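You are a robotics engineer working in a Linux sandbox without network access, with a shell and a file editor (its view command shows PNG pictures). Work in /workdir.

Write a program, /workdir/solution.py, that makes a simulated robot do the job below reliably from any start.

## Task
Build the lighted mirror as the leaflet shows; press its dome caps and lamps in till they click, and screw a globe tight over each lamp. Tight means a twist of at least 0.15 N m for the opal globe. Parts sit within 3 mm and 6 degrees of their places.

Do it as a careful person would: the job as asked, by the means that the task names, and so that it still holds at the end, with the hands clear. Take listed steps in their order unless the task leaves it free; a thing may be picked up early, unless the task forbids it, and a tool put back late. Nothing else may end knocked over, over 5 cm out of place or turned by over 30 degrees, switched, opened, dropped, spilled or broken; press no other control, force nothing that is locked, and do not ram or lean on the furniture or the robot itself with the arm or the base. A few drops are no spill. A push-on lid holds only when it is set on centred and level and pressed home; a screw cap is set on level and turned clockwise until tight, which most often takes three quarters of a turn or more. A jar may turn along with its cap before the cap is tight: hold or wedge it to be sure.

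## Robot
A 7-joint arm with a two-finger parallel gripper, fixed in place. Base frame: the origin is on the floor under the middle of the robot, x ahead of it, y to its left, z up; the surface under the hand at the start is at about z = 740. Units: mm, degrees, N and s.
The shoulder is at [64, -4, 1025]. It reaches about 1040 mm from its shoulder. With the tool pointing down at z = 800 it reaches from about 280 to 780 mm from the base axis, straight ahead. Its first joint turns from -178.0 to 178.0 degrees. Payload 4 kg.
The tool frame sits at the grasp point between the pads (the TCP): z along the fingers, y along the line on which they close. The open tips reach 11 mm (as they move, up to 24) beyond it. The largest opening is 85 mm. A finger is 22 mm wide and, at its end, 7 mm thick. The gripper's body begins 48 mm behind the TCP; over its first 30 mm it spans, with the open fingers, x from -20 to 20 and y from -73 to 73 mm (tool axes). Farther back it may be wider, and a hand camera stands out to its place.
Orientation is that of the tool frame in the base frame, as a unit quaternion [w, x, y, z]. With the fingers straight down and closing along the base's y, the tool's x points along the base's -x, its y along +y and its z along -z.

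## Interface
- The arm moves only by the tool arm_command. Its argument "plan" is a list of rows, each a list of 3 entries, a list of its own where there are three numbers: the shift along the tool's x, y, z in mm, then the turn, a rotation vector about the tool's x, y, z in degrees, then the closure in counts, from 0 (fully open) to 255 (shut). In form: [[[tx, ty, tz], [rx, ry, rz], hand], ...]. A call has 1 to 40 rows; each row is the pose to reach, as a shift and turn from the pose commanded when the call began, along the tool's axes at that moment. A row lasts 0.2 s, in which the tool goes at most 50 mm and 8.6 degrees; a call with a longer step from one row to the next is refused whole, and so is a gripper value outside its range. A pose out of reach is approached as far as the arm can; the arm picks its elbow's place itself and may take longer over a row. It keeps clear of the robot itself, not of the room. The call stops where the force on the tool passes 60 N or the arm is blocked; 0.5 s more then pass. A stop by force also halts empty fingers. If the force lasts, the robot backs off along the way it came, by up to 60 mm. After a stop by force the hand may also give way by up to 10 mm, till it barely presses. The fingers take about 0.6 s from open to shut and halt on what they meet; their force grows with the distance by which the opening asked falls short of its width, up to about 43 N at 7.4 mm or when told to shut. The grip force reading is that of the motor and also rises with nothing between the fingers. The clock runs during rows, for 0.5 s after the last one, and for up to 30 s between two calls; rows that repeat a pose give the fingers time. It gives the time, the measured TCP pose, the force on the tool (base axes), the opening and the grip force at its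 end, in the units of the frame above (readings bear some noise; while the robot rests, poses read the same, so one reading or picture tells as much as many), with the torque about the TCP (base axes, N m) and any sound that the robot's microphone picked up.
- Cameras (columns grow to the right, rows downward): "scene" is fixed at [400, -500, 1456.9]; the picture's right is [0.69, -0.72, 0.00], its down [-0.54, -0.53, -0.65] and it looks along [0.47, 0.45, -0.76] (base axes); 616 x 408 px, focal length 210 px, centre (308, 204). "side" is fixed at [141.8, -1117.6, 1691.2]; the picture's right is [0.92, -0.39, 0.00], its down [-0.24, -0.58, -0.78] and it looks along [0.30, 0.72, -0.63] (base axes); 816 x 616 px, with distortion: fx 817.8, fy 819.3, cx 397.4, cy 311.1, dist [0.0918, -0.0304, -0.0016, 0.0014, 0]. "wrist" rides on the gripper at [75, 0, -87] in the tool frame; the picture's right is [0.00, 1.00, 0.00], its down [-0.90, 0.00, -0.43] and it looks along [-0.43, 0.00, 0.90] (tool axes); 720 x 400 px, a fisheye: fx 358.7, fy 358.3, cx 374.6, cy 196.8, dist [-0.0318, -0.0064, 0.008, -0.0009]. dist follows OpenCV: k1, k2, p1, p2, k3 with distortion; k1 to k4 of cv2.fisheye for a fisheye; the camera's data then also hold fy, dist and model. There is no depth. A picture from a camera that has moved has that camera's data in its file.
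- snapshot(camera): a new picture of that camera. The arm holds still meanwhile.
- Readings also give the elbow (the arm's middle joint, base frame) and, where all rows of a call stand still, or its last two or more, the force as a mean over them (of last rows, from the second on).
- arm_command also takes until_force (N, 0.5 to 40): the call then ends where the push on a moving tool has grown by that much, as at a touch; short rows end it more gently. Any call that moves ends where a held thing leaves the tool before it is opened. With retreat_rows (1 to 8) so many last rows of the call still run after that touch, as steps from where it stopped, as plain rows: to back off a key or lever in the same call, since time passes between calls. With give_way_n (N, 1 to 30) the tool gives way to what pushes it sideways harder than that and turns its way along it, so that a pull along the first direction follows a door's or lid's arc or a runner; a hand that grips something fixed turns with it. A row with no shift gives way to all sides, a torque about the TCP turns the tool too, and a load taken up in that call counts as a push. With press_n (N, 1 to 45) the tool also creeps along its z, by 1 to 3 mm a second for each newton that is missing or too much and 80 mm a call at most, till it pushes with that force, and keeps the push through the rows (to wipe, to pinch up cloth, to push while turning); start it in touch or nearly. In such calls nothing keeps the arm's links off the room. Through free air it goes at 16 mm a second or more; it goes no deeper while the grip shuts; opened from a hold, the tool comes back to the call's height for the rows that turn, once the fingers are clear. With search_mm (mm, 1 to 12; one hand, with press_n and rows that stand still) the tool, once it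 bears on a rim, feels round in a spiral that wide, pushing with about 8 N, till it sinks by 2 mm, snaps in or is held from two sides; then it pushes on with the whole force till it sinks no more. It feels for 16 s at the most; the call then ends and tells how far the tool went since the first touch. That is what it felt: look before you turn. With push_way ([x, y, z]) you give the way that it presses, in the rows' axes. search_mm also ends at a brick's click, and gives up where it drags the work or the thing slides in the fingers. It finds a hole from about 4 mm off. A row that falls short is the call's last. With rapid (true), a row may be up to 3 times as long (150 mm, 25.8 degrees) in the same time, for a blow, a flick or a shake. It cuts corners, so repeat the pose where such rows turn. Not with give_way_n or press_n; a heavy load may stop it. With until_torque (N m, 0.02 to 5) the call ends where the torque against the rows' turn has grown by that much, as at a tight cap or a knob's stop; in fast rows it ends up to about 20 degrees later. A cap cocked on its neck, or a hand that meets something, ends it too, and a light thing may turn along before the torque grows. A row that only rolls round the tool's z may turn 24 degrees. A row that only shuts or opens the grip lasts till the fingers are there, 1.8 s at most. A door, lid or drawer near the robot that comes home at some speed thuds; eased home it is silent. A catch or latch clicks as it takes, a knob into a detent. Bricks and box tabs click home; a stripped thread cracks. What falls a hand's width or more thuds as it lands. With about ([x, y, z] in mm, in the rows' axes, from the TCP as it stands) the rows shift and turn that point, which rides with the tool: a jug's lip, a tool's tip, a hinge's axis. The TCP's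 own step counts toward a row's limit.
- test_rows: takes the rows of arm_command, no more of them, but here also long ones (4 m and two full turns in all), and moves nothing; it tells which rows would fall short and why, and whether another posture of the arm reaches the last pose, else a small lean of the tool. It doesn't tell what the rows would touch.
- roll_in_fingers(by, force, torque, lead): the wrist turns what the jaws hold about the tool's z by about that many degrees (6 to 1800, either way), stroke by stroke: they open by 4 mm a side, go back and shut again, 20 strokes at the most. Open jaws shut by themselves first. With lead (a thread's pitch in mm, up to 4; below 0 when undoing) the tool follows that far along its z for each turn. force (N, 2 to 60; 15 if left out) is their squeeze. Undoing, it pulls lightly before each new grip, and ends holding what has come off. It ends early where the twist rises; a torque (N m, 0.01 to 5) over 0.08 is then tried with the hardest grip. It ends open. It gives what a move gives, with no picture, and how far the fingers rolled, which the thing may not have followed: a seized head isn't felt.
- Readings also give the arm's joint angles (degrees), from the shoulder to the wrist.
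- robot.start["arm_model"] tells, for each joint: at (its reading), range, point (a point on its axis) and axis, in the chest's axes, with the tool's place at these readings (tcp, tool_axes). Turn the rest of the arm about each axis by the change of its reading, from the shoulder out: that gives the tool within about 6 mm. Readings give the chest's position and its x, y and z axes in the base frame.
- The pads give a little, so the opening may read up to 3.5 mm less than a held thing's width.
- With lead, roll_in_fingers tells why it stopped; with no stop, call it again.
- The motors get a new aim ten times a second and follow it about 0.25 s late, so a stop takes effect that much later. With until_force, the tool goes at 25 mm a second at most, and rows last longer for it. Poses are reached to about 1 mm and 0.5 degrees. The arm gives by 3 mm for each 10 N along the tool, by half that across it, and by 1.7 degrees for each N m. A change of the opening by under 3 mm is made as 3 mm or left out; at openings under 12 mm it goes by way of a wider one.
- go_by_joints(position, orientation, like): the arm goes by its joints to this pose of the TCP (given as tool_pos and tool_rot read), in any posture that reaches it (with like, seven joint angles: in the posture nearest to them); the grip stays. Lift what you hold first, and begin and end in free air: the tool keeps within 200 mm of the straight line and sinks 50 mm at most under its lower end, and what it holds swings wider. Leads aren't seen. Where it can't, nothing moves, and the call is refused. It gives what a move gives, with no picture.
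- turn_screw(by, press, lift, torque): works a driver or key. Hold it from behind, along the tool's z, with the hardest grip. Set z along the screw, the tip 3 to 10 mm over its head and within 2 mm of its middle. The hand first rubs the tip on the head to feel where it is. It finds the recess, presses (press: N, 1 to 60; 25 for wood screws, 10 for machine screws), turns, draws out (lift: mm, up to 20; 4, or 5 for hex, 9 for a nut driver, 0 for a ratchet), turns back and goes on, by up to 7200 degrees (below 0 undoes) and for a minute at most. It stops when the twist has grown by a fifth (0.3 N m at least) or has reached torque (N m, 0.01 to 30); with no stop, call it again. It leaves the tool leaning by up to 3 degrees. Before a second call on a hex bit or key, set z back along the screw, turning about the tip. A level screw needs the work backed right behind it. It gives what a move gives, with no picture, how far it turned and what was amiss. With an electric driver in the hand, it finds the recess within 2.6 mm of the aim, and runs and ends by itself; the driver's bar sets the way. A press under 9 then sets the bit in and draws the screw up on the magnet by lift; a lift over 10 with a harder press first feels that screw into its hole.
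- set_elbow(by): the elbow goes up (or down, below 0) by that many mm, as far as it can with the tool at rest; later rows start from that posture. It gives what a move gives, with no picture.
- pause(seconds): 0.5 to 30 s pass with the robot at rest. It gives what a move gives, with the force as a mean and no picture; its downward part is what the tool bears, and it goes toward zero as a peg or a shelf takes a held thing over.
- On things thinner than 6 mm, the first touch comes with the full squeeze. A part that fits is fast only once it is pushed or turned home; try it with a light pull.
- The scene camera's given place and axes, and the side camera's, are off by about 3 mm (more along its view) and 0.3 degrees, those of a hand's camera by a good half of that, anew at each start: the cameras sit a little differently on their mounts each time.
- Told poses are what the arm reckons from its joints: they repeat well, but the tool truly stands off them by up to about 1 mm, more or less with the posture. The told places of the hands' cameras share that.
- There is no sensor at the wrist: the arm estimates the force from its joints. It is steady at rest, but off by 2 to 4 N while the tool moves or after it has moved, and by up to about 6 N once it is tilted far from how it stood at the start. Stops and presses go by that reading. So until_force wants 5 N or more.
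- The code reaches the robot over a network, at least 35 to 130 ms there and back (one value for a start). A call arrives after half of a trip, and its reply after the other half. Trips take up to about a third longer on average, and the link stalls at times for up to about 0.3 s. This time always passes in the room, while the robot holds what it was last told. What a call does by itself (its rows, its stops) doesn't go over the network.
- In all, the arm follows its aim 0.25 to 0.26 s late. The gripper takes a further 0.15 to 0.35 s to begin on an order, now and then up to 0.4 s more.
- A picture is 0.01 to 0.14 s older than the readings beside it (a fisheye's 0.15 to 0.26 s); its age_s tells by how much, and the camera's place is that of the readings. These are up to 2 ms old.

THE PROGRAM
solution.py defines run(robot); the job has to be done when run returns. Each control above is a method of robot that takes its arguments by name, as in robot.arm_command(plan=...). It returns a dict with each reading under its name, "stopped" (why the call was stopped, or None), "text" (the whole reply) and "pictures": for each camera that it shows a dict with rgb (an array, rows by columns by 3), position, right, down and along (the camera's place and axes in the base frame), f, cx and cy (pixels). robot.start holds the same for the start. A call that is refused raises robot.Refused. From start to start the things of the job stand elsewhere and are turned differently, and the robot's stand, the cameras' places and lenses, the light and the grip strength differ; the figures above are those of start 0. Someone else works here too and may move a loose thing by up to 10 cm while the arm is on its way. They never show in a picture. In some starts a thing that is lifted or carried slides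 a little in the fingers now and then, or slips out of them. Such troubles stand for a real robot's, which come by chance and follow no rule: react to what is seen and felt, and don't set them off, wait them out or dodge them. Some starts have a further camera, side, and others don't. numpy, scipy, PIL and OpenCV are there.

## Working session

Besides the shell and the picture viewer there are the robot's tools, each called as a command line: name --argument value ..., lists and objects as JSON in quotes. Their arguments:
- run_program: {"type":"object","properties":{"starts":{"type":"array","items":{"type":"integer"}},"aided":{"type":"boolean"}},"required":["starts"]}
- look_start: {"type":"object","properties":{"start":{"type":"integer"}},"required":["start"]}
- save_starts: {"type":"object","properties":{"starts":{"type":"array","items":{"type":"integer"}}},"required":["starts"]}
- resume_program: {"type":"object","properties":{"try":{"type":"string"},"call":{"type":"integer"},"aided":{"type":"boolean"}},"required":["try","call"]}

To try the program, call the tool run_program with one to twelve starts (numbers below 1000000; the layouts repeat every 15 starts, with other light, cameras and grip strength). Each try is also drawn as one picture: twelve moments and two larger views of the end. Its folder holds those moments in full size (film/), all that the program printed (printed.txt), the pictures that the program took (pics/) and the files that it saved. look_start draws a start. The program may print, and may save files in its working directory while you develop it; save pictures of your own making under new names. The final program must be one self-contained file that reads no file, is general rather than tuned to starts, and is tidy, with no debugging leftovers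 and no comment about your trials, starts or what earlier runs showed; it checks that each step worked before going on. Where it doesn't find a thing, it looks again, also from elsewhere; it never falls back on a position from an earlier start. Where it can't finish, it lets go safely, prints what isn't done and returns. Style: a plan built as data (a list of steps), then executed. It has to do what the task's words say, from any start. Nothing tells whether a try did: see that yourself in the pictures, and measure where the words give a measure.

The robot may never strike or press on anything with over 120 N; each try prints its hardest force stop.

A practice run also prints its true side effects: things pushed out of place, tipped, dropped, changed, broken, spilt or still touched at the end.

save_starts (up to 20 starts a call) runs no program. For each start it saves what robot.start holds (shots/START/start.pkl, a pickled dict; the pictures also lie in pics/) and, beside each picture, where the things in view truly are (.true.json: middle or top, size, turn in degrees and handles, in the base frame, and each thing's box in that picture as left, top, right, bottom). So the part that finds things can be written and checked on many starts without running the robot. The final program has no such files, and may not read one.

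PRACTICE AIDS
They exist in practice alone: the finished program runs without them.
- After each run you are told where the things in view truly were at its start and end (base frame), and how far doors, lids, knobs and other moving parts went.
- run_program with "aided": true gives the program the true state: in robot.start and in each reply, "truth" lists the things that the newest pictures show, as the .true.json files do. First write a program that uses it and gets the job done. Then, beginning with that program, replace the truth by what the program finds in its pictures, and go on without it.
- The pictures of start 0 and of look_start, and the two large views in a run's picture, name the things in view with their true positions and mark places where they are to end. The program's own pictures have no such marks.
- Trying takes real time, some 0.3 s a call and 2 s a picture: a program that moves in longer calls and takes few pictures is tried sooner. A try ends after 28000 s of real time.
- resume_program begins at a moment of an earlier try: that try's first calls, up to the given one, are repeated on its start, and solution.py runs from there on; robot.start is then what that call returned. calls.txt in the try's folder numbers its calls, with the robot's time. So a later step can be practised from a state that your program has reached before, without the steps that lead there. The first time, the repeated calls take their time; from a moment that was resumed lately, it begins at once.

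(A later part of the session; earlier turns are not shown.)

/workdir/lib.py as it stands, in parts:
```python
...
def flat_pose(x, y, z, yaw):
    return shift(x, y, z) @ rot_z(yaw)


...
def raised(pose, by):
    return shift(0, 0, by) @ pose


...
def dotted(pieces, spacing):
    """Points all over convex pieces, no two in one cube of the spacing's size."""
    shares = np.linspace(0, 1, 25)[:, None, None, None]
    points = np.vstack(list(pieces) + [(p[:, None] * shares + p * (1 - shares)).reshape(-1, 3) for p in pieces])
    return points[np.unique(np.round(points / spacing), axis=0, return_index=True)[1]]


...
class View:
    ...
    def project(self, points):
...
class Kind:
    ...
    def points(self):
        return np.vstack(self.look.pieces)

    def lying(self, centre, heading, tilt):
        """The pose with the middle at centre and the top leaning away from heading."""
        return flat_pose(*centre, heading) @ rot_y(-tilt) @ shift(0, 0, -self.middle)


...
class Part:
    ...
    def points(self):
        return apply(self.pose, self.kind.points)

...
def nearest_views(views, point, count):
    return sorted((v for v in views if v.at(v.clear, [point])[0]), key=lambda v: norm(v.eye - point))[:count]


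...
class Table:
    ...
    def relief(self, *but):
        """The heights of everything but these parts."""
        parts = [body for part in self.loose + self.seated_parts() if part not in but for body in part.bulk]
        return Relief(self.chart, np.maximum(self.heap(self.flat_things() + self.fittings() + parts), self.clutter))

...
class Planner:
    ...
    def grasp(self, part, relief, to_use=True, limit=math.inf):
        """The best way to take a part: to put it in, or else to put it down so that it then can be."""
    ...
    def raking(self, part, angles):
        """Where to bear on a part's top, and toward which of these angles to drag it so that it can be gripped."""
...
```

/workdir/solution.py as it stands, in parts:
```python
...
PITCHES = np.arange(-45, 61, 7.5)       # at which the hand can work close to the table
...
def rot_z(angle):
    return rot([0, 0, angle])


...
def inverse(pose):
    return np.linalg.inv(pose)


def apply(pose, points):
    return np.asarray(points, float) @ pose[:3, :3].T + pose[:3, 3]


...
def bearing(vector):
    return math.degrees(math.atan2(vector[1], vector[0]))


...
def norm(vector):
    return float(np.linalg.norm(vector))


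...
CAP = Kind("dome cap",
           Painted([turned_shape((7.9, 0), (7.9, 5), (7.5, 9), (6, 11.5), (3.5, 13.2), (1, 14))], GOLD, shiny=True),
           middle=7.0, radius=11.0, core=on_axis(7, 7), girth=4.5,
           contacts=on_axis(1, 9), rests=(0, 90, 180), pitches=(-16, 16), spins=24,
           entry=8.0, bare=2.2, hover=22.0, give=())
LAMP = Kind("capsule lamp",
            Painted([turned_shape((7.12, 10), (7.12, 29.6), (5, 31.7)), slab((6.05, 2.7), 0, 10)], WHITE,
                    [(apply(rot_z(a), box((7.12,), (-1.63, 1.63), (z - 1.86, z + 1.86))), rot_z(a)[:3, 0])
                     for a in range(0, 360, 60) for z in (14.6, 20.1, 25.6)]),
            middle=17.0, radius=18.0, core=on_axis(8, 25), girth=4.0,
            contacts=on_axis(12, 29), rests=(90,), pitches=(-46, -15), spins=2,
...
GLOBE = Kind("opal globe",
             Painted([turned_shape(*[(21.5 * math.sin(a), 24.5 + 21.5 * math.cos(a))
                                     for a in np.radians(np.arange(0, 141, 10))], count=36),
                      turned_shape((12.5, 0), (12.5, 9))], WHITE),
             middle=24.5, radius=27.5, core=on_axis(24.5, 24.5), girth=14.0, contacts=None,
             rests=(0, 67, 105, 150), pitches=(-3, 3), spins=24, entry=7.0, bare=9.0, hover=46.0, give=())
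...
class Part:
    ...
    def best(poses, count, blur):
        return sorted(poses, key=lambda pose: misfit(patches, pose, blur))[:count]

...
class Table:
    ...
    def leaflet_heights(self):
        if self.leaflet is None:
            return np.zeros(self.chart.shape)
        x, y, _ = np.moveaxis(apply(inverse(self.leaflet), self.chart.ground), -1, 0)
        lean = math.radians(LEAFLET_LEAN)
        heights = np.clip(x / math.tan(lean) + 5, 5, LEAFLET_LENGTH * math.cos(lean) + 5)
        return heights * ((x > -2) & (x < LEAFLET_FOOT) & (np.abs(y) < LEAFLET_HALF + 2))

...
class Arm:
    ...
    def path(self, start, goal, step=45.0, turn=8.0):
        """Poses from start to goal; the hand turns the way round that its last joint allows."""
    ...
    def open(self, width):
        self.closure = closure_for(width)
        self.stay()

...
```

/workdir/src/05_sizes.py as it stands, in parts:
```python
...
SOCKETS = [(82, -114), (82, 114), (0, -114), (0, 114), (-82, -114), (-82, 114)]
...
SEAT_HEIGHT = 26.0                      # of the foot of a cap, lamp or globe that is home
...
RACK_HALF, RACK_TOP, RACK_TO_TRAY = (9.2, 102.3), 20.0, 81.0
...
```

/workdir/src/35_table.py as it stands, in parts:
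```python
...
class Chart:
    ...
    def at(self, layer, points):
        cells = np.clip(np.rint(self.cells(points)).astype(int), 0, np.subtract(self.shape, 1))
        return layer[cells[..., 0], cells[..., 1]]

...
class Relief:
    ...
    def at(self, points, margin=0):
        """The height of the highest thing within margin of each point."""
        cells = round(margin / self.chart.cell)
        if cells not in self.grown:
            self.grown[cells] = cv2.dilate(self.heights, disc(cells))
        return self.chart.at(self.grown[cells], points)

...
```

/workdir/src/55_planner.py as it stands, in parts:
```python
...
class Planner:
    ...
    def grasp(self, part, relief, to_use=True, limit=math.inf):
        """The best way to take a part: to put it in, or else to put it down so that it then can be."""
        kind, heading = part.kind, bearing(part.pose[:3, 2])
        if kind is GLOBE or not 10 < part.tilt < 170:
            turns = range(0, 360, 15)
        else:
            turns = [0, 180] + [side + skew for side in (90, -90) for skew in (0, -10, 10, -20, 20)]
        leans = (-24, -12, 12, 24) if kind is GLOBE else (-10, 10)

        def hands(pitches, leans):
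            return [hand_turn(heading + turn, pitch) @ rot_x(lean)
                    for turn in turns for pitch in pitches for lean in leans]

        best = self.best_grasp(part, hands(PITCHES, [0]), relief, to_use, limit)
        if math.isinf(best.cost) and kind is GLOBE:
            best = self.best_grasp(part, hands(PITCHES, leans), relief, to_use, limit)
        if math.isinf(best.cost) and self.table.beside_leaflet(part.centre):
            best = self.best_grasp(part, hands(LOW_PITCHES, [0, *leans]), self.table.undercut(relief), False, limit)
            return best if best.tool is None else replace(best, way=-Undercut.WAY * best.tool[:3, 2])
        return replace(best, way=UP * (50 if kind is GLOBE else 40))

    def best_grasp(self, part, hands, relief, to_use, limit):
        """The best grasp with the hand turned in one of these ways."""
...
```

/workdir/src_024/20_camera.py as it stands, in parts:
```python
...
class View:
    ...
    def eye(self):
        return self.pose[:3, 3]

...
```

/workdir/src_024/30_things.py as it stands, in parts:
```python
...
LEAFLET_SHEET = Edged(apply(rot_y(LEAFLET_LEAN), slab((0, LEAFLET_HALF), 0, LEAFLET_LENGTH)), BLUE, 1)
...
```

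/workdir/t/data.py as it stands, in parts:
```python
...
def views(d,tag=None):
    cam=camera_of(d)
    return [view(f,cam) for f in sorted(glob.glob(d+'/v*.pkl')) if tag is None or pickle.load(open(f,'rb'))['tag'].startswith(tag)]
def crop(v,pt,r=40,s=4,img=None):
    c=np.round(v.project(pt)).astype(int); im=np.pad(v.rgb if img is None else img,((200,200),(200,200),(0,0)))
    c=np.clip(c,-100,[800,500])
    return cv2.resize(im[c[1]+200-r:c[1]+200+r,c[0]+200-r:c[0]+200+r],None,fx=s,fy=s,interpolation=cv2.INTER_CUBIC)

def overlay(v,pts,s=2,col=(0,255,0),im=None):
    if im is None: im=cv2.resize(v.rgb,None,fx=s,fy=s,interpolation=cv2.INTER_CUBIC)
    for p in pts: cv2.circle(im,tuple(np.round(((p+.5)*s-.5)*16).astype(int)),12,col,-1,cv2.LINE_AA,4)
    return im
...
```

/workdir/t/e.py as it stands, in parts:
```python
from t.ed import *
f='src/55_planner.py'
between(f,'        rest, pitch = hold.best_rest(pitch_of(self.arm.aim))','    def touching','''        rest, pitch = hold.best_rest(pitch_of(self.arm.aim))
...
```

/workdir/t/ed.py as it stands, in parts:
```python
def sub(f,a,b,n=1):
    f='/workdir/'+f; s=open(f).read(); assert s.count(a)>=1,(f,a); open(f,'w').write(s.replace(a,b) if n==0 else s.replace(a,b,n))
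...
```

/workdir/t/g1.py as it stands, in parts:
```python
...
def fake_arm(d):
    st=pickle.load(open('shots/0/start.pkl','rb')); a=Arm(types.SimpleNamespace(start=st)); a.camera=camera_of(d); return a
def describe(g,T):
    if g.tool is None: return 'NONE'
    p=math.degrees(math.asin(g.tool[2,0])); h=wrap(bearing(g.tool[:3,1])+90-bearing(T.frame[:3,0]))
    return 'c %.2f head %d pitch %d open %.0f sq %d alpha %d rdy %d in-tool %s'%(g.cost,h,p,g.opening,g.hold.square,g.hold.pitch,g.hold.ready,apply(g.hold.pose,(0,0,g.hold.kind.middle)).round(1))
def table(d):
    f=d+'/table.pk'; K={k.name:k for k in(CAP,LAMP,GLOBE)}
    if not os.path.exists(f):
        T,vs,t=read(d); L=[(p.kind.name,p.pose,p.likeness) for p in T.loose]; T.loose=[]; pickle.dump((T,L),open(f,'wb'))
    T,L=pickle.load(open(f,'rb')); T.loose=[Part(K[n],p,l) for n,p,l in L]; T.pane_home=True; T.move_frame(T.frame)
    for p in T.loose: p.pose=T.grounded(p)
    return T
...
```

```bash
cd /workdir; cmp solution.py final_024.py && echo "solution = final_024"; cat > t/k2.py <<'P'
from t.g1 import *
import matplotlib
P
cat > t/k2.py <<'P'
from t.g1 import *
BY={int(d.split('start')[1])%15:d for d in sorted(glob.glob('runs/02[1235]_start*'))}
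if __name__=='__main__':
    im=np.full((760,1400,3),255,np.uint8); sh=np.array([59.8,0,1025]); R={CAP:[],LAMP:[],GLOBE:[]}
    def px(p): return int(700-p[1]),int(760-p[0]*0.75)
    for k,d in sorted(BY.items()):
        T=table(d); I=inverse(T.frame); L=inverse(T.leaflet)
        turn=rot_z(-round(bearing(T.leaflet[:3,0])/45)*45)
        print(k,'frame',apply(turn,T.frame[:3,3])[:2].round(),'leaflet',apply(turn,T.leaflet[:3,3])[:2].round(),round(bearing((turn@T.leaflet)[:3,0])),end=' near leaflet: ')
        cv2.polylines(im,[np.array([px(q) for q in apply(turn@T.leaflet,[(0,-210,0),(0,210,0),(192,210,0),(192,-210,0)])])],True,(200,200,200))
        for p in T.loose:
            c=apply(turn,p.centre); cv2.circle(im,px(c),{CAP:4,LAMP:5,GLOBE:9}[p.kind],{CAP:(0,160,220),LAMP:(200,0,0),GLOBE:(0,150,0)}[p.kind],-1 if p.kind is not GLOBE else 1)
            R[p.kind].append(norm((p.centre-sh)[:2])); l=apply(L,p.centre)
            gap=math.hypot(max(-l[0],0),max(abs(l[1])-210,0))
            if gap<70: print(p.kind.name[-4:],l[:2].round(),end=' ')
        print()
    for k in R: print(k.name,np.percentile(R[k],[0,10,50,90,97,100]).round())
    cv2.imwrite('v/a.png',im)
P
timeout 300 python3 -m t.k2
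```

```text
solution = final_024
0 frame [ 620. -106.] leaflet [ 766. -106.] 0 near leaflet:  cap [  55. -239.] 
1 frame [ 595. -107.] leaflet [766. -96.] -1 near leaflet: lamp [-34. 196.]  cap [  38. -269.] 
2 frame [602.  -4.] leaflet [767.  -5.] 3 near leaflet: 
3 frame [ 649. -152.] leaflet [ 809. -161.] 1 near leaflet: lobe [116. 262.] 
4 frame [ 623. -194.] leaflet [ 766. -203.] 0 near leaflet: lamp [-30. 268.] lamp [ 12. 230.] 
5 frame [621.  -7.] leaflet [772. -18.] -3 near leaflet: lobe [ -1. 279.]  cap [  23. -270.] 
6 frame [594. -61.] leaflet [766. -51.] -1 near leaflet: lobe [-69. 198.] 
7 frame [ 570. -102.] leaflet [756. -98.] -2 near leaflet: lamp [-10. 263.] 
8 frame [599.  47.] leaflet [764.  14.] -3 near leaflet: 
9 frame [601.  44.] leaflet [762.   5.] 5 near leaflet: 
10 frame [599.  -5.] leaflet [740. -40.] 1 near leaflet: lobe [133. 258.] lamp [-4. 82.]  cap [  61. -269.] 
11 frame [568.  42.] leaflet [763.  50.] 2 near leaflet: lobe [ 91. 276.] lamp [-31. 183.]  cap [ -41. -185.] 
12 frame [599.  45.] leaflet [762.  44.] 0 near leaflet: lobe [-51. 227.] 
13 frame [ 564. -111.] leaflet [ 756. -114.] 5 near leaflet: lamp [103. 274.] lamp [-68. 165.] 
14 frame [ 599. -101.] leaflet [ 768. -128.] 1 near leaflet: lobe [ 72. 228.] 
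dome cap [359. 413. 652. 825. 906. 941.]
capsule lamp [395. 450. 573. 734. 773. 810.]
opal globe [307. 385. 633. 785. 852. 869.]
```

View /workdir/v/a.png

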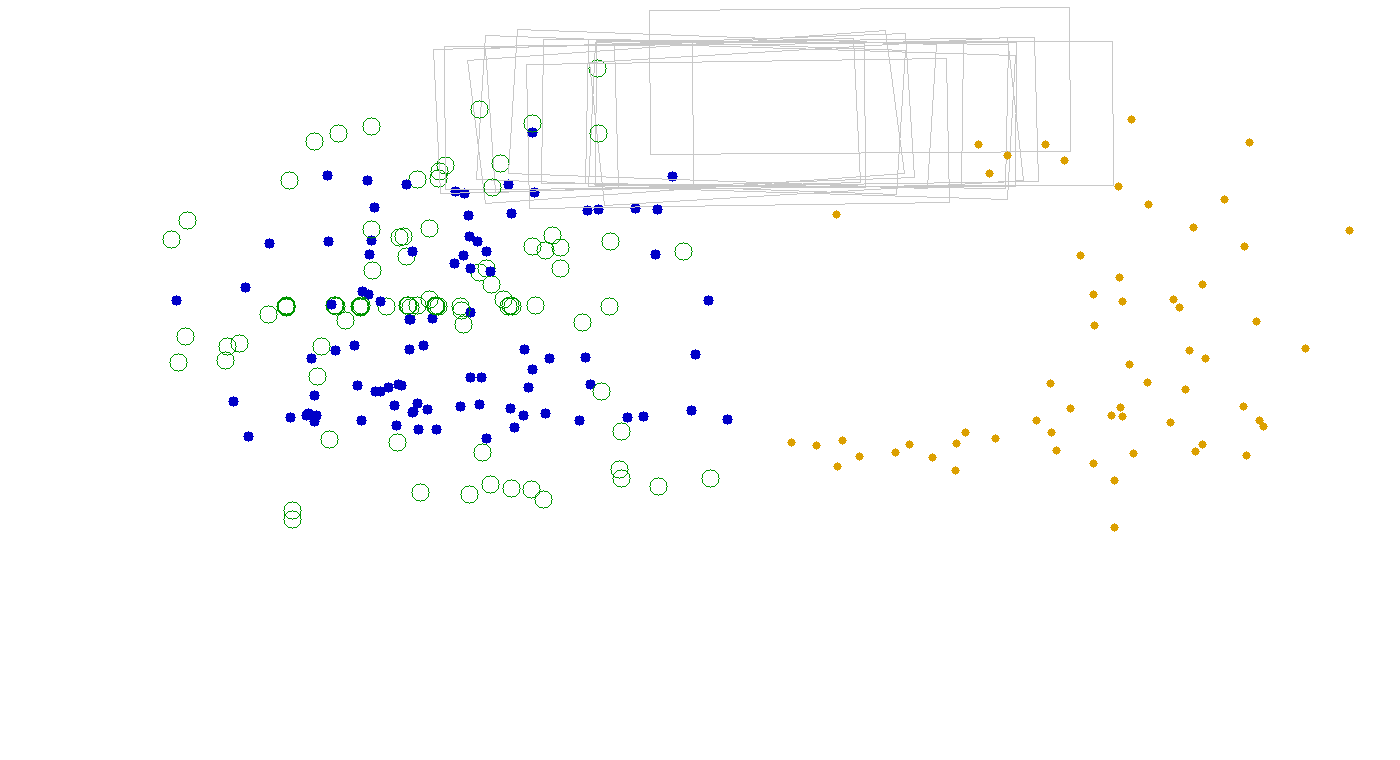

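```bash
cd /workdir; cat > t/k3.py <<'P'
# coverage: one part anywhere in its region
from t.k2 import *
rng=np.random.default_rng(int(sys.argv[1])); t0=time.time(); n={}; bad=0
Ts={k:table(d) for k,d in BY.items() if k!=10}; a=fake_arm(BY[0])
while time.time()-t0<float(sys.argv[2]):
    k=list(Ts)[rng.integers(len(Ts))]; T=Ts[k]; kind=(CAP,LAMP,GLOBE)[rng.integers(3)]; P=Planner(a,T); T.loose=[]
    T.seated={(LAMP,at):flat_pose(*at,SEAT_HEIGHT,90) for at in SOCKETS} if kind is GLOBE else {}
    mid=T.ribs[:3,3] if kind is CAP else apply(T.rack,(RACK_TO_TRAY,0,0)); R={CAP:310,LAMP:260,GLOBE:310}[kind]
    r=T.relief()
    for _ in range(6):
        q=R*math.sqrt(rng.uniform(.15,1)); c=mid+apply(rot_z(rng.uniform(0,360)),(q,0,0))
        tilt={CAP:(0,0,0,180),LAMP:(90,),GLOBE:(0,0,67)}[kind]; tilt=tilt[rng.integers(len(tilt))]
        p=Part(kind,kind.lying(c,rng.uniform(0,360),tilt)); h=r.at(p.points,4); l=apply(inverse(T.leaflet),c)
        gap=math.hypot(max(-l[0],0),max(abs(l[1])-210,0))
        if np.ptp(h)>1 or h.max()>750 or gap<20 or not T.chart.at(T.inland,c): continue
        p.pose=raised(p.pose,h.max()-p.points[:,2].min()); T.loose=[p]; n[kind.name]=n.get(kind.name,0)+1
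        g=P.grasp(p,r)
        under=g.tool is not None and abs(g.way[0])>0
        if g.tool is None or under:
            s='UNDER %.1f'%g.cost
            if not under:
                try: s='rake %.1f'%P.raking(p,range(0,360,30)).cost
                except Trouble: s='NOTHING'
            print(s,k,kind.name[-4:],'tilt',tilt,'r',round(norm((c-a.shoulder)[:2])),'frame',apply(inverse(T.frame),c)[:2].round(),'leaflet',l[:2].round(),'near',round(float(r.at(c,40)-740)),flush=True)
        T.loose=[]
print(n)
P
(timeout 500 python3 -m t.k3 1 240 > v/k3a.txt & timeout 500 python3 -m t.k3 2 240 > v/k3b.txt; wait); sort v/k3a.txt v/k3b.txt | cut -c1-110 | head -90; grep "= table" runs/025_start205/log.txt | cut -c1-300
```

```text
NOTHING 1  cap tilt 0 r 890 frame [  75. -541.] leaflet [ -88. -554.] near 48
NOTHING 1  cap tilt 0 r 897 frame [  65. -559.] leaflet [ -97. -572.] near 48
NOTHING 13  cap tilt 0 r 908 frame [ 345. -215.] leaflet [ 130. -233.] near 273
NOTHING 13  cap tilt 180 r 911 frame [ 127. -556.] leaflet [-123. -548.] near 48
NOTHING 14  cap tilt 0 r 896 frame [ 105. -544.] leaflet [-101. -519.] near 48
NOTHING 2  cap tilt 180 r 835 frame [  71. -564.] leaflet [-121. -557.] near 48
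NOTHING 3  cap tilt 0 r 1019 frame [ 284. -349.] leaflet [ 148. -318.] near 0
NOTHING 3  cap tilt 0 r 1030 frame [ 235. -438.] leaflet [ 105. -410.] near 0
NOTHING 3  cap tilt 0 r 1031 frame [ 156. -529.] leaflet [  33. -506.] near 0
NOTHING 3  cap tilt 0 r 991 frame [  68. -557.] leaflet [ -53. -540.] near 0
NOTHING 3  cap tilt 0 r 998 frame [ 285. -308.] leaflet [ 146. -276.] near 0
NOTHING 3  cap tilt 180 r 1024 frame [ 262. -393.] leaflet [ 128. -364.] near 0
NOTHING 4  cap tilt 0 r 1013 frame [ 243. -424.] leaflet [  92. -420.] near 0
NOTHING 4  cap tilt 0 r 951 frame [  75. -517.] leaflet [ -78. -509.] near 43
NOTHING 4  cap tilt 180 r 972 frame [  92. -531.] leaflet [ -61. -523.] near 0
NOTHING 7  cap tilt 0 r 880 frame [ 104. -528.] leaflet [ -62. -535.] near 48
NOTHING 9  cap tilt 0 r 854 frame [ 284. -266.] leaflet [ 101. -238.] near 247
UNDER 10.6 13  cap tilt 180 r 835 frame [ 262. -227.] leaflet [  45. -236.] near 147
UNDER 16.2 8 lobe tilt 67 r 865 frame [287. 213.] leaflet [109. 252.] near 212
UNDER 16.5 8 lobe tilt 0 r 863 frame [288. 203.] leaflet [110. 243.] near 261
UNDER 22.4 12 lamp tilt 90 r 813 frame [221. 243.] leaflet [ 60. 244.] near 163
UNDER 35.8 8 lamp tilt 90 r 779 frame [200. 203.] leaflet [ 23. 238.] near 103
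UNDER 5.5 1  cap tilt 0 r 897 frame [ 288. -249.] leaflet [ 121. -260.] near 0
UNDER 5.5 12  cap tilt 0 r 817 frame [ 255. -232.] leaflet [  92. -232.] near 244
UNDER 5.7 1  cap tilt 0 r 870 frame [ 263. -238.] leaflet [  96. -249.] near 211
UNDER 6.7 14  cap tilt 0 r 866 frame [ 253. -266.] leaflet [  65. -252.] near 136
UNDER 6.8 2  cap tilt 0 r 806 frame [ 229. -230.] leaflet [  53. -232.] near 169
UNDER 6.8 6  cap tilt 0 r 823 frame [ 244. -222.] leaflet [  67. -239.] near 186
UNDER 8.3 9  cap tilt 180 r 878 frame [ 305. -281.] leaflet [ 120. -254.] near 0
rake 10.5 1 lamp tilt 90 r 794 frame [241. 275.] leaflet [ 66. 264.] near 0
rake 10.5 9 lamp tilt 90 r 742 frame [162. 193.] leaflet [ 23. 231.] near 111
rake 10.7 12 lamp tilt 90 r 797 frame [203. 245.] leaflet [ 42. 246.] near 125
rake 10.9 12 lamp tilt 90 r 856 frame [257. 270.] leaflet [ 96. 271.] near 0
rake 4.4 3  cap tilt 0 r 831 frame [ -74. -466.] leaflet [-201. -459.] near 48
rake 4.5 3  cap tilt 0 r 854 frame [-140. -537.] leaflet [-263. -535.] near 48
rake 4.8 6 lamp tilt 90 r 742 frame [176. 252.] leaflet [ 10. 236.] near 83
rake 5.0 0 lamp tilt 90 r 801 frame [230. 234.] leaflet [ 84. 233.] near 230
rake 5.1 3  cap tilt 0 r 889 frame [ 184. -264.] leaflet [  42. -240.] near 135
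rake 5.5 0 lamp tilt 90 r 684 frame [121. 170.] leaflet [-25. 169.] near 34
rake 5.6 1 lamp tilt 90 r 797 frame [241. 293.] leaflet [ 65. 282.] near 0
rake 5.7 5  cap tilt 0 r 846 frame [ 207. -254.] leaflet [  74. -234.] near 204
rake 6.3 3  cap tilt 0 r 893 frame [ 189. -265.] leaflet [  47. -240.] near 139
rake 6.4 14  cap tilt 0 r 920 frame [ 302. -289.] leaflet [ 113. -278.] near 0
rake 6.6 0  cap tilt 0 r 910 frame [  78. -546.] leaflet [ -69. -546.] near 0
rake 7.8 13  cap tilt 180 r 823 frame [ 249. -226.] leaflet [  33. -234.] near 129
{'capsule lamp': 520, 'dome cap': 486, 'opal globe': 517}
{'dome cap': 500, 'opal globe': 485, 'capsule lamp': 401}
= table [599.   -5.4 740. ] [('dome cap', 4, 4), ('capsule lamp', 6, 6), ('opal globe', 6, 6)] [] mount [ 71.95  -0.56 -81.75] weak []
= table [599.1  -5.3 740. ] [('dome cap', 3, 3), ('capsule lamp', 6, 6), ('opal globe', 6, 6)] [] mount [ 71.95  -0.56 -81.75] weak [('capsule lamp', array([135.5,  79.6,   9.4]), 0.67)]
= table [598.9  -5.6 740. ] [('dome cap', 0, 0), ('capsule lamp', 1, 1), ('opal globe', 6, 6)] [] mount [ 71.95  -0.56 -81.75] weak []
```

```bash
cd /workdir; python3 - <<'P'
import sys; sys.path.insert(0,'t')
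from ed import *
sub('src/55_planner.py',"        leans = (-24, -12, 12, 24) if kind is GLOBE else (-10, 10)\n","        leans = (-24, -12, 12, 24) if kind is GLOBE else (-16, -8, 8, 16)\n")
sub('src/55_planner.py',"        if math.isinf(best.cost) and kind is GLOBE:\n            best = self.best_grasp(part, hands(PITCHES, leans), relief, to_use, limit)","        if math.isinf(best.cost) and (kind is GLOBE or self.whim):\n            best = self.best_grasp(part, hands(PITCHES, leans), relief, to_use and kind is GLOBE, limit)")
P
./mk.sh; cp final_024.py solution.py; cat > t/k4.py <<'P'
from t.k2 import *
import re
a=fake_arm(BY[0])
for l in sorted(open('v/k3a.txt').readlines()+open('v/k3b.txt').readlines()):
    m=re.match(r'NOTHING (\d+) +cap tilt (\d+) r (\d+) frame \[(.*?)\]',l)
    if not m or int(m.group(3))>1000: continue
    T=table(BY[int(m.group(1))]); P=Planner(a,T); P.whim=0.8; T.loose=[]; r=T.relief()
    p=Part(CAP,CAP.lying(apply(T.frame,(*map(float,m.group(4).split()),7)),0,int(m.group(2)))); T.loose=[p]; t=time.time()
    g=P.grasp(p,r); s='%s %.0fs'%(describe(g,T)[:44],time.time()-t)
    cloth=(T.clutter>0)&(T.clutter<50)&(T.leaflet_heights()==0); T.clutter=np.where(cloth,T.clutter/3,T.clutter); P.whim=0
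    print(l[8:-1],'|',s,'|',describe(P.grasp(p,T.relief(p)),T)[:44],flush=True)
P
timeout 500 python3 -m t.k4
```

```text
1  cap tilt 0 r 890 frame [  75. -541.] leaflet [ -88. -554.] near 48 | NONE 0s | c 4.60 head -14 pitch 44 open 26 sq 1 alpha 
1  cap tilt 0 r 897 frame [  65. -559.] leaflet [ -97. -572.] near 48 | NONE 0s | NONE
13  cap tilt 0 r 908 frame [ 345. -215.] leaflet [ 130. -233.] near 273 | NONE 1s | NONE
13  cap tilt 180 r 911 frame [ 127. -556.] leaflet [-123. -548.] near 48 | NONE 0s | c 9.23 head -58 pitch 59 open 21 sq 1 alpha 
14  cap tilt 0 r 896 frame [ 105. -544.] leaflet [-101. -519.] near 48 | NONE 0s | c 4.37 head -12 pitch 52 open 34 sq 1 alpha 
2  cap tilt 180 r 835 frame [  71. -564.] leaflet [-121. -557.] near 48 | NONE 0s | c 10.28 head -44 pitch 52 open 21 sq 1 alpha
3  cap tilt 0 r 991 frame [  68. -557.] leaflet [ -53. -540.] near 0 | NONE 0s | c 5.04 head -49 pitch 59 open 26 sq 1 alpha 
3  cap tilt 0 r 998 frame [ 285. -308.] leaflet [ 146. -276.] near 0 | NONE 0s | NONE
4  cap tilt 0 r 951 frame [  75. -517.] leaflet [ -78. -509.] near 43 | NONE 0s | c 4.26 head -44 pitch 52 open 34 sq 1 alpha 
4  cap tilt 180 r 972 frame [  92. -531.] leaflet [ -61. -523.] near 0 | NONE 0s | c 7.72 head -44 pitch 59 open 34 sq 1 alpha 
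7  cap tilt 0 r 880 frame [ 104. -528.] leaflet [ -62. -535.] near 48 | NONE 0s | c 4.43 head -14 pitch 44 open 34 sq 1 alpha 
9  cap tilt 0 r 854 frame [ 284. -266.] leaflet [ 101. -238.] near 247 | c 7.17 head 37 pitch 59 open 26 sq 1 alpha 6 1s | c 6.94 head 38 pitch 59 open 21 sq 1 alpha 6
```

```bash
cd /workdir; cat > t/k5.py <<'P'
from t.k2 import *
ims=[]
d='runs/025_start205'; T=table(d); vs=views(d,'survey')[:12]
near=nearest_views([v for v in vs if v.eye[2]>1030],T.leaflet[:3,3],2)
for v in near:
    pts=apply(T.leaflet,dotted([LEAFLET_SHEET.points[[0,1]],LEAFLET_SHEET.points[[0,2]],LEAFLET_SHEET.points[[2,3]],LEAFLET_SHEET.points[[1,3]]],10))
    ims.append(overlay(v,v.project(pts),s=1)[:,:,::-1])
d='runs/025_start211'; T=table(d); vs=views(d,'survey')[:12]; c=apply(T.frame,(20,-580,0))
row=[cv2.resize(crop(v,c,90,2),(360,360))[:,:,::-1] for v in nearest_views(vs,c,4)]
cv2.imwrite('v/a.png',np.vstack([np.hstack(ims),np.hstack(row)]))
P
timeout 200 python3 -m t.k5
```

```text
Traceback (most recent call last):
  File "/workdir/t/k5.py", line 10, in <module>
    cv2.imwrite('v/a.png',np.vstack([np.hstack(ims),np.hstack(row)]))
                          ~~~~~~~~~^^^^^^^^^^^^^^^^^^^^^^^^^^^^^^^^^
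ValueError: all the input array dimensions except for the concatenation axis must match exactly, but along dimension 1, the array at index 0 has size 1440 and the array at index 1 has size 1080
```

View /workdir/v/a.png

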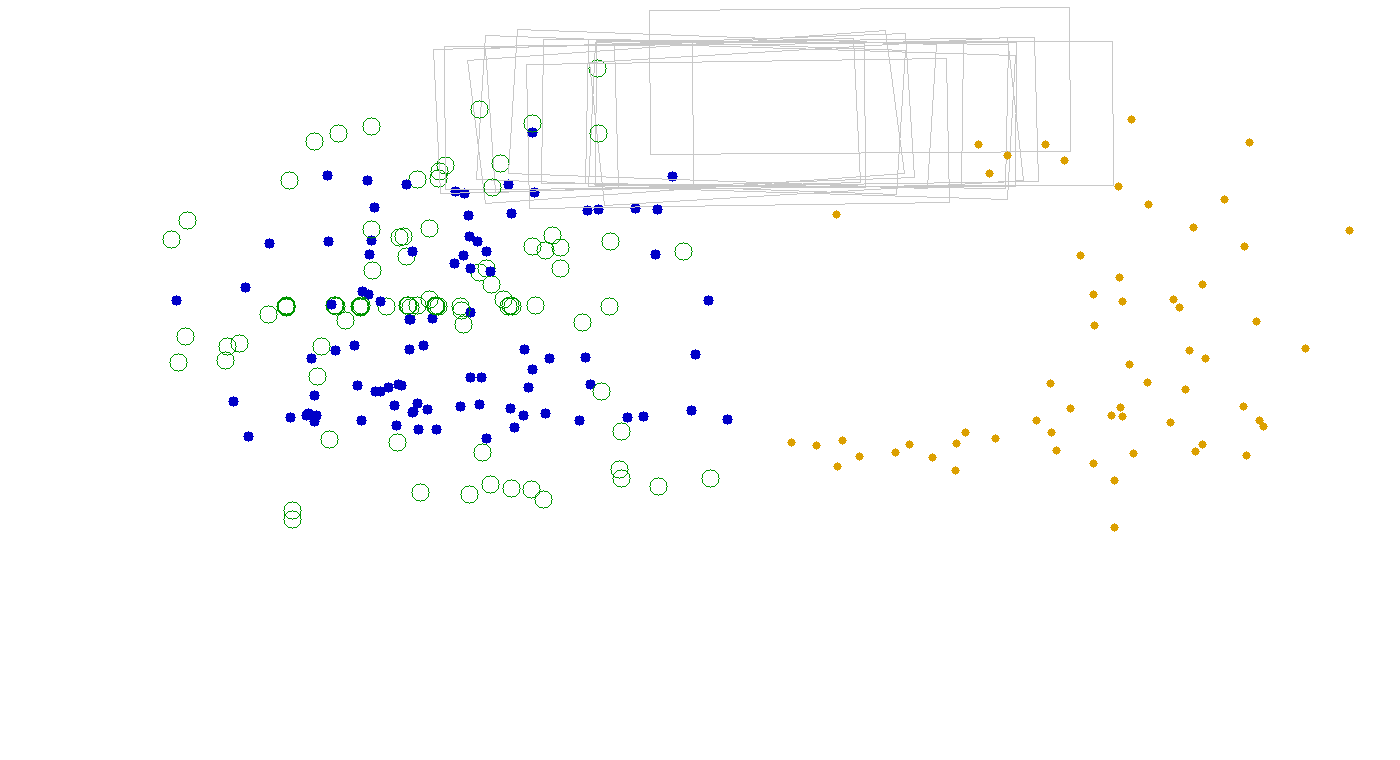

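```bash
cd /workdir && ls && cat mk.sh && wc -l src/*.py && diff -r src src_024 | head -400
```

```text
__pycache__
final_024.py
lib.py
log.txt
mk.sh
pics
runs
shots
solution.py
src
src_015
src_016
src_021
src_022
src_023
src_024
start0
t
v
#!/bin/bash
# usage: ./mk.sh [dev files appended]
cd /workdir; python3 - "$@" <<'P'
import sys,glob
parts=[open(f).read().strip('\n') for f in sorted(glob.glob('src/*.py'))]
open('lib.py','w').write('\n\n\n'.join(parts)+'\n')
open('solution.py','w').write('\n\n\n'.join(parts+[open(f).read().strip('\n') for f in sys.argv[1:]])+'\n')
P
python3 -m py_compile solution.py
    19 src/00_head.py
    28 src/05_sizes.py
   132 src/10_geometry.py
    49 src/15_hand.py
   134 src/20_camera.py
   194 src/25_fitting.py
   182 src/30_things.py
   432 src/35_table.py
   235 src/50_arm.py
   324 src/55_planner.py
   478 src/60_job.py
  2207 total
diff -r src/00_head.py src_024/00_head.py
8c8
< from dataclasses import dataclass, replace
---
> from dataclasses import dataclass
diff -r src/05_sizes.py src_024/05_sizes.py
8d7
< LOW_PITCHES = np.arange(45, 76, 7.5)    # at which it can reach in under something
23c22
< LEAFLET_HALF, LEAFLET_FOOT, LEAFLET_LENGTH, LEAFLET_LEAN, LEAFLET_THICK = 210.0, 192.0, 303.0, 28.0, 5.0
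---
> LEAFLET_HALF, LEAFLET_FOOT, LEAFLET_LENGTH, LEAFLET_LEAN = 210.0, 192.0, 303.0, 28.0
diff -r src/10_geometry.py src_024/10_geometry.py
43,46d42
< def apply_each(poses, points):
<     return points @ poses[:, :3, :3].transpose(0, 2, 1) + poses[:, None, :3, 3]
< 
< 
diff -r src/35_table.py src_024/35_table.py
142,146d141
<     def undercut(self, relief):
<         """A relief in which the leaflet is hollow."""
<         heights = np.where(self.leaflet_heights() > 0, np.float32(LEAFLET_THICK), relief.heights - self.chart.level)
<         return Undercut(self.chart, heights.astype(np.float32), self.leaflet)
< 
241c236
<         heights = np.clip(x / math.tan(lean), 0, LEAFLET_LENGTH * math.cos(lean)) + LEAFLET_THICK
---
>         heights = np.clip(x / math.tan(lean) + 5, 5, LEAFLET_LENGTH * math.cos(lean) + 5)
350,352d344
<     def beside_leaflet(self, point):
<         return self.leaflet is not None and bool(self.chart.at(self.leaflet_heights(), point + slab((50, 50), 0)).any())
< 
407c399
<         placed = apply_each(poses, points)
---
>         placed = points @ poses[:, :3, :3].transpose(0, 2, 1) + poses[:, None, :3, 3]
413,432d404
< 
< 
< class Undercut(Relief):
<     """A relief for a hand that comes and goes along its own axis, and so can reach in under the leaflet's sheet."""
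< 
<     WAY, DEPTH = 60.0, 35.0
< 
<     def __init__(self, chart, heights, leaflet):
<         super().__init__(chart, heights)
<         self.to_leaflet = inverse(leaflet)
< 
<     def lack(self, poses, points, margin):
<         lack, lean = super().lack(poses, points, margin), math.radians(LEAFLET_LEAN)
<         for back in np.linspace(0, self.WAY, 5):
<             x, y, z = np.moveaxis(apply_each(self.to_leaflet @ poses @ shift(0, 0, -back), points), -1, 0)
<             depth, behind = LEAFLET_HALF + 2 + margin - np.abs(y), x * math.cos(lean) - z * math.sin(lean)
<             within = (depth > 0) & (behind > -margin - 3) & (x < LEAFLET_FOOT + margin)
<             hollow = (depth < self.DEPTH) & (behind > margin + 8) & (back < self.WAY)
<             lack[(within & ~hollow).any(1)] = LEAFLET_LENGTH
<         return lack
diff -r src/55_planner.py src_024/55_planner.py
57c57
<     way: np.ndarray = None  # along which to draw the hand back, or to drag a part
---
>     way: np.ndarray = None  # along which to drag a part
106,118c106,111
<         leans = (-24, -12, 12, 24) if kind is GLOBE else (-16, -8, 8, 16)
< 
<         def hands(pitches, leans):
<             return [hand_turn(heading + turn, pitch) @ rot_x(lean)
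<                     for turn in turns for pitch in pitches for lean in leans]
< 
<         best = self.best_grasp(part, hands(PITCHES, [0]), relief, to_use, limit)
<         if math.isinf(best.cost) and (kind is GLOBE or self.whim):
<             best = self.best_grasp(part, hands(PITCHES, leans), relief, to_use and kind is GLOBE, limit)
<         if math.isinf(best.cost) and self.table.beside_leaflet(part.centre):
<             best = self.best_grasp(part, hands(LOW_PITCHES, [0, *leans]), self.table.undercut(relief), False, limit)
<             return best if best.tool is None else replace(best, way=-Undercut.WAY * best.tool[:3, 2])
<         return replace(best, way=UP * (50 if kind is GLOBE else 40))
---
>         hands = [hand_turn(heading + turn, pitch) for turn in turns for pitch in PITCHES]
>         best = self.best_grasp(part, hands, relief, to_use, limit)
>         if kind is GLOBE and math.isinf(best.cost):
>             leaning = [hand @ rot_x(lean) for hand in hands for lean in (-24, -12, 12, 24)]
>             best = self.best_grasp(part, leaning, relief, to_use, limit)
>         return best
126,128c119,120
<             if not hold.square:     # pads on the ends of a cap or lamp hold it only where they meet them flat
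<                 askew = math.degrees(math.asin(min(abs(hold.pose[1, 2]), 1)))
<                 cost += 1.5 + askew / 90 if kind is GLOBE else 9 + (90 - askew) / 4
---
>             if not hold.square:
>                 cost += 1.5 + math.degrees(math.asin(min(abs(hold.pose[1, 2]), 1))) / (90 if kind is GLOBE else 10)
diff -r src/60_job.py src_024/60_job.py
14d13
<         self.way_out = 45 * UP
114,118d112
<     @property
<     def holding(self):
<         """Whether the opening fits what is to be held; a globe is wider over its neck."""
<         return self.hold is not None and -5 < self.arm.width - self.hold.width < (7 if self.hold.kind is GLOBE else 5)
< 
120c114
<         if not self.holding:
---
>         if abs(self.arm.width - self.hold.width) > 5:
143c137
<         self.travel(shift(*grasp.way) @ grasp.tool, grasp.tool)
---
>         self.travel(raised(grasp.tool, 50 if kind is GLOBE else 40), grasp.tool)
149,150c143
<         self.way_out = grasp.way
<         arm.move(shift(*0.7 * grasp.way) @ tool)
---
>         arm.move(raised(tool, 30))
159c152
<         self.back_off()
---
>         arm.rise(45)
164,168d156
<     def back_off(self):
<         """Draws the hand back the way it came."""
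<         way, self.way_out = self.way_out, 45 * UP
<         self.arm.move(shift(*way + 5 * UP) @ self.arm.aim, step=15)
< 
415c403
<         if not self.holding:
---
>         if self.hold is None or abs(arm.width - self.hold.width) > 5:
418c406
<             self.back_off()
---
>             arm.rise(50)
426c414
<             self.back_off()
---
>             arm.rise(40)
```

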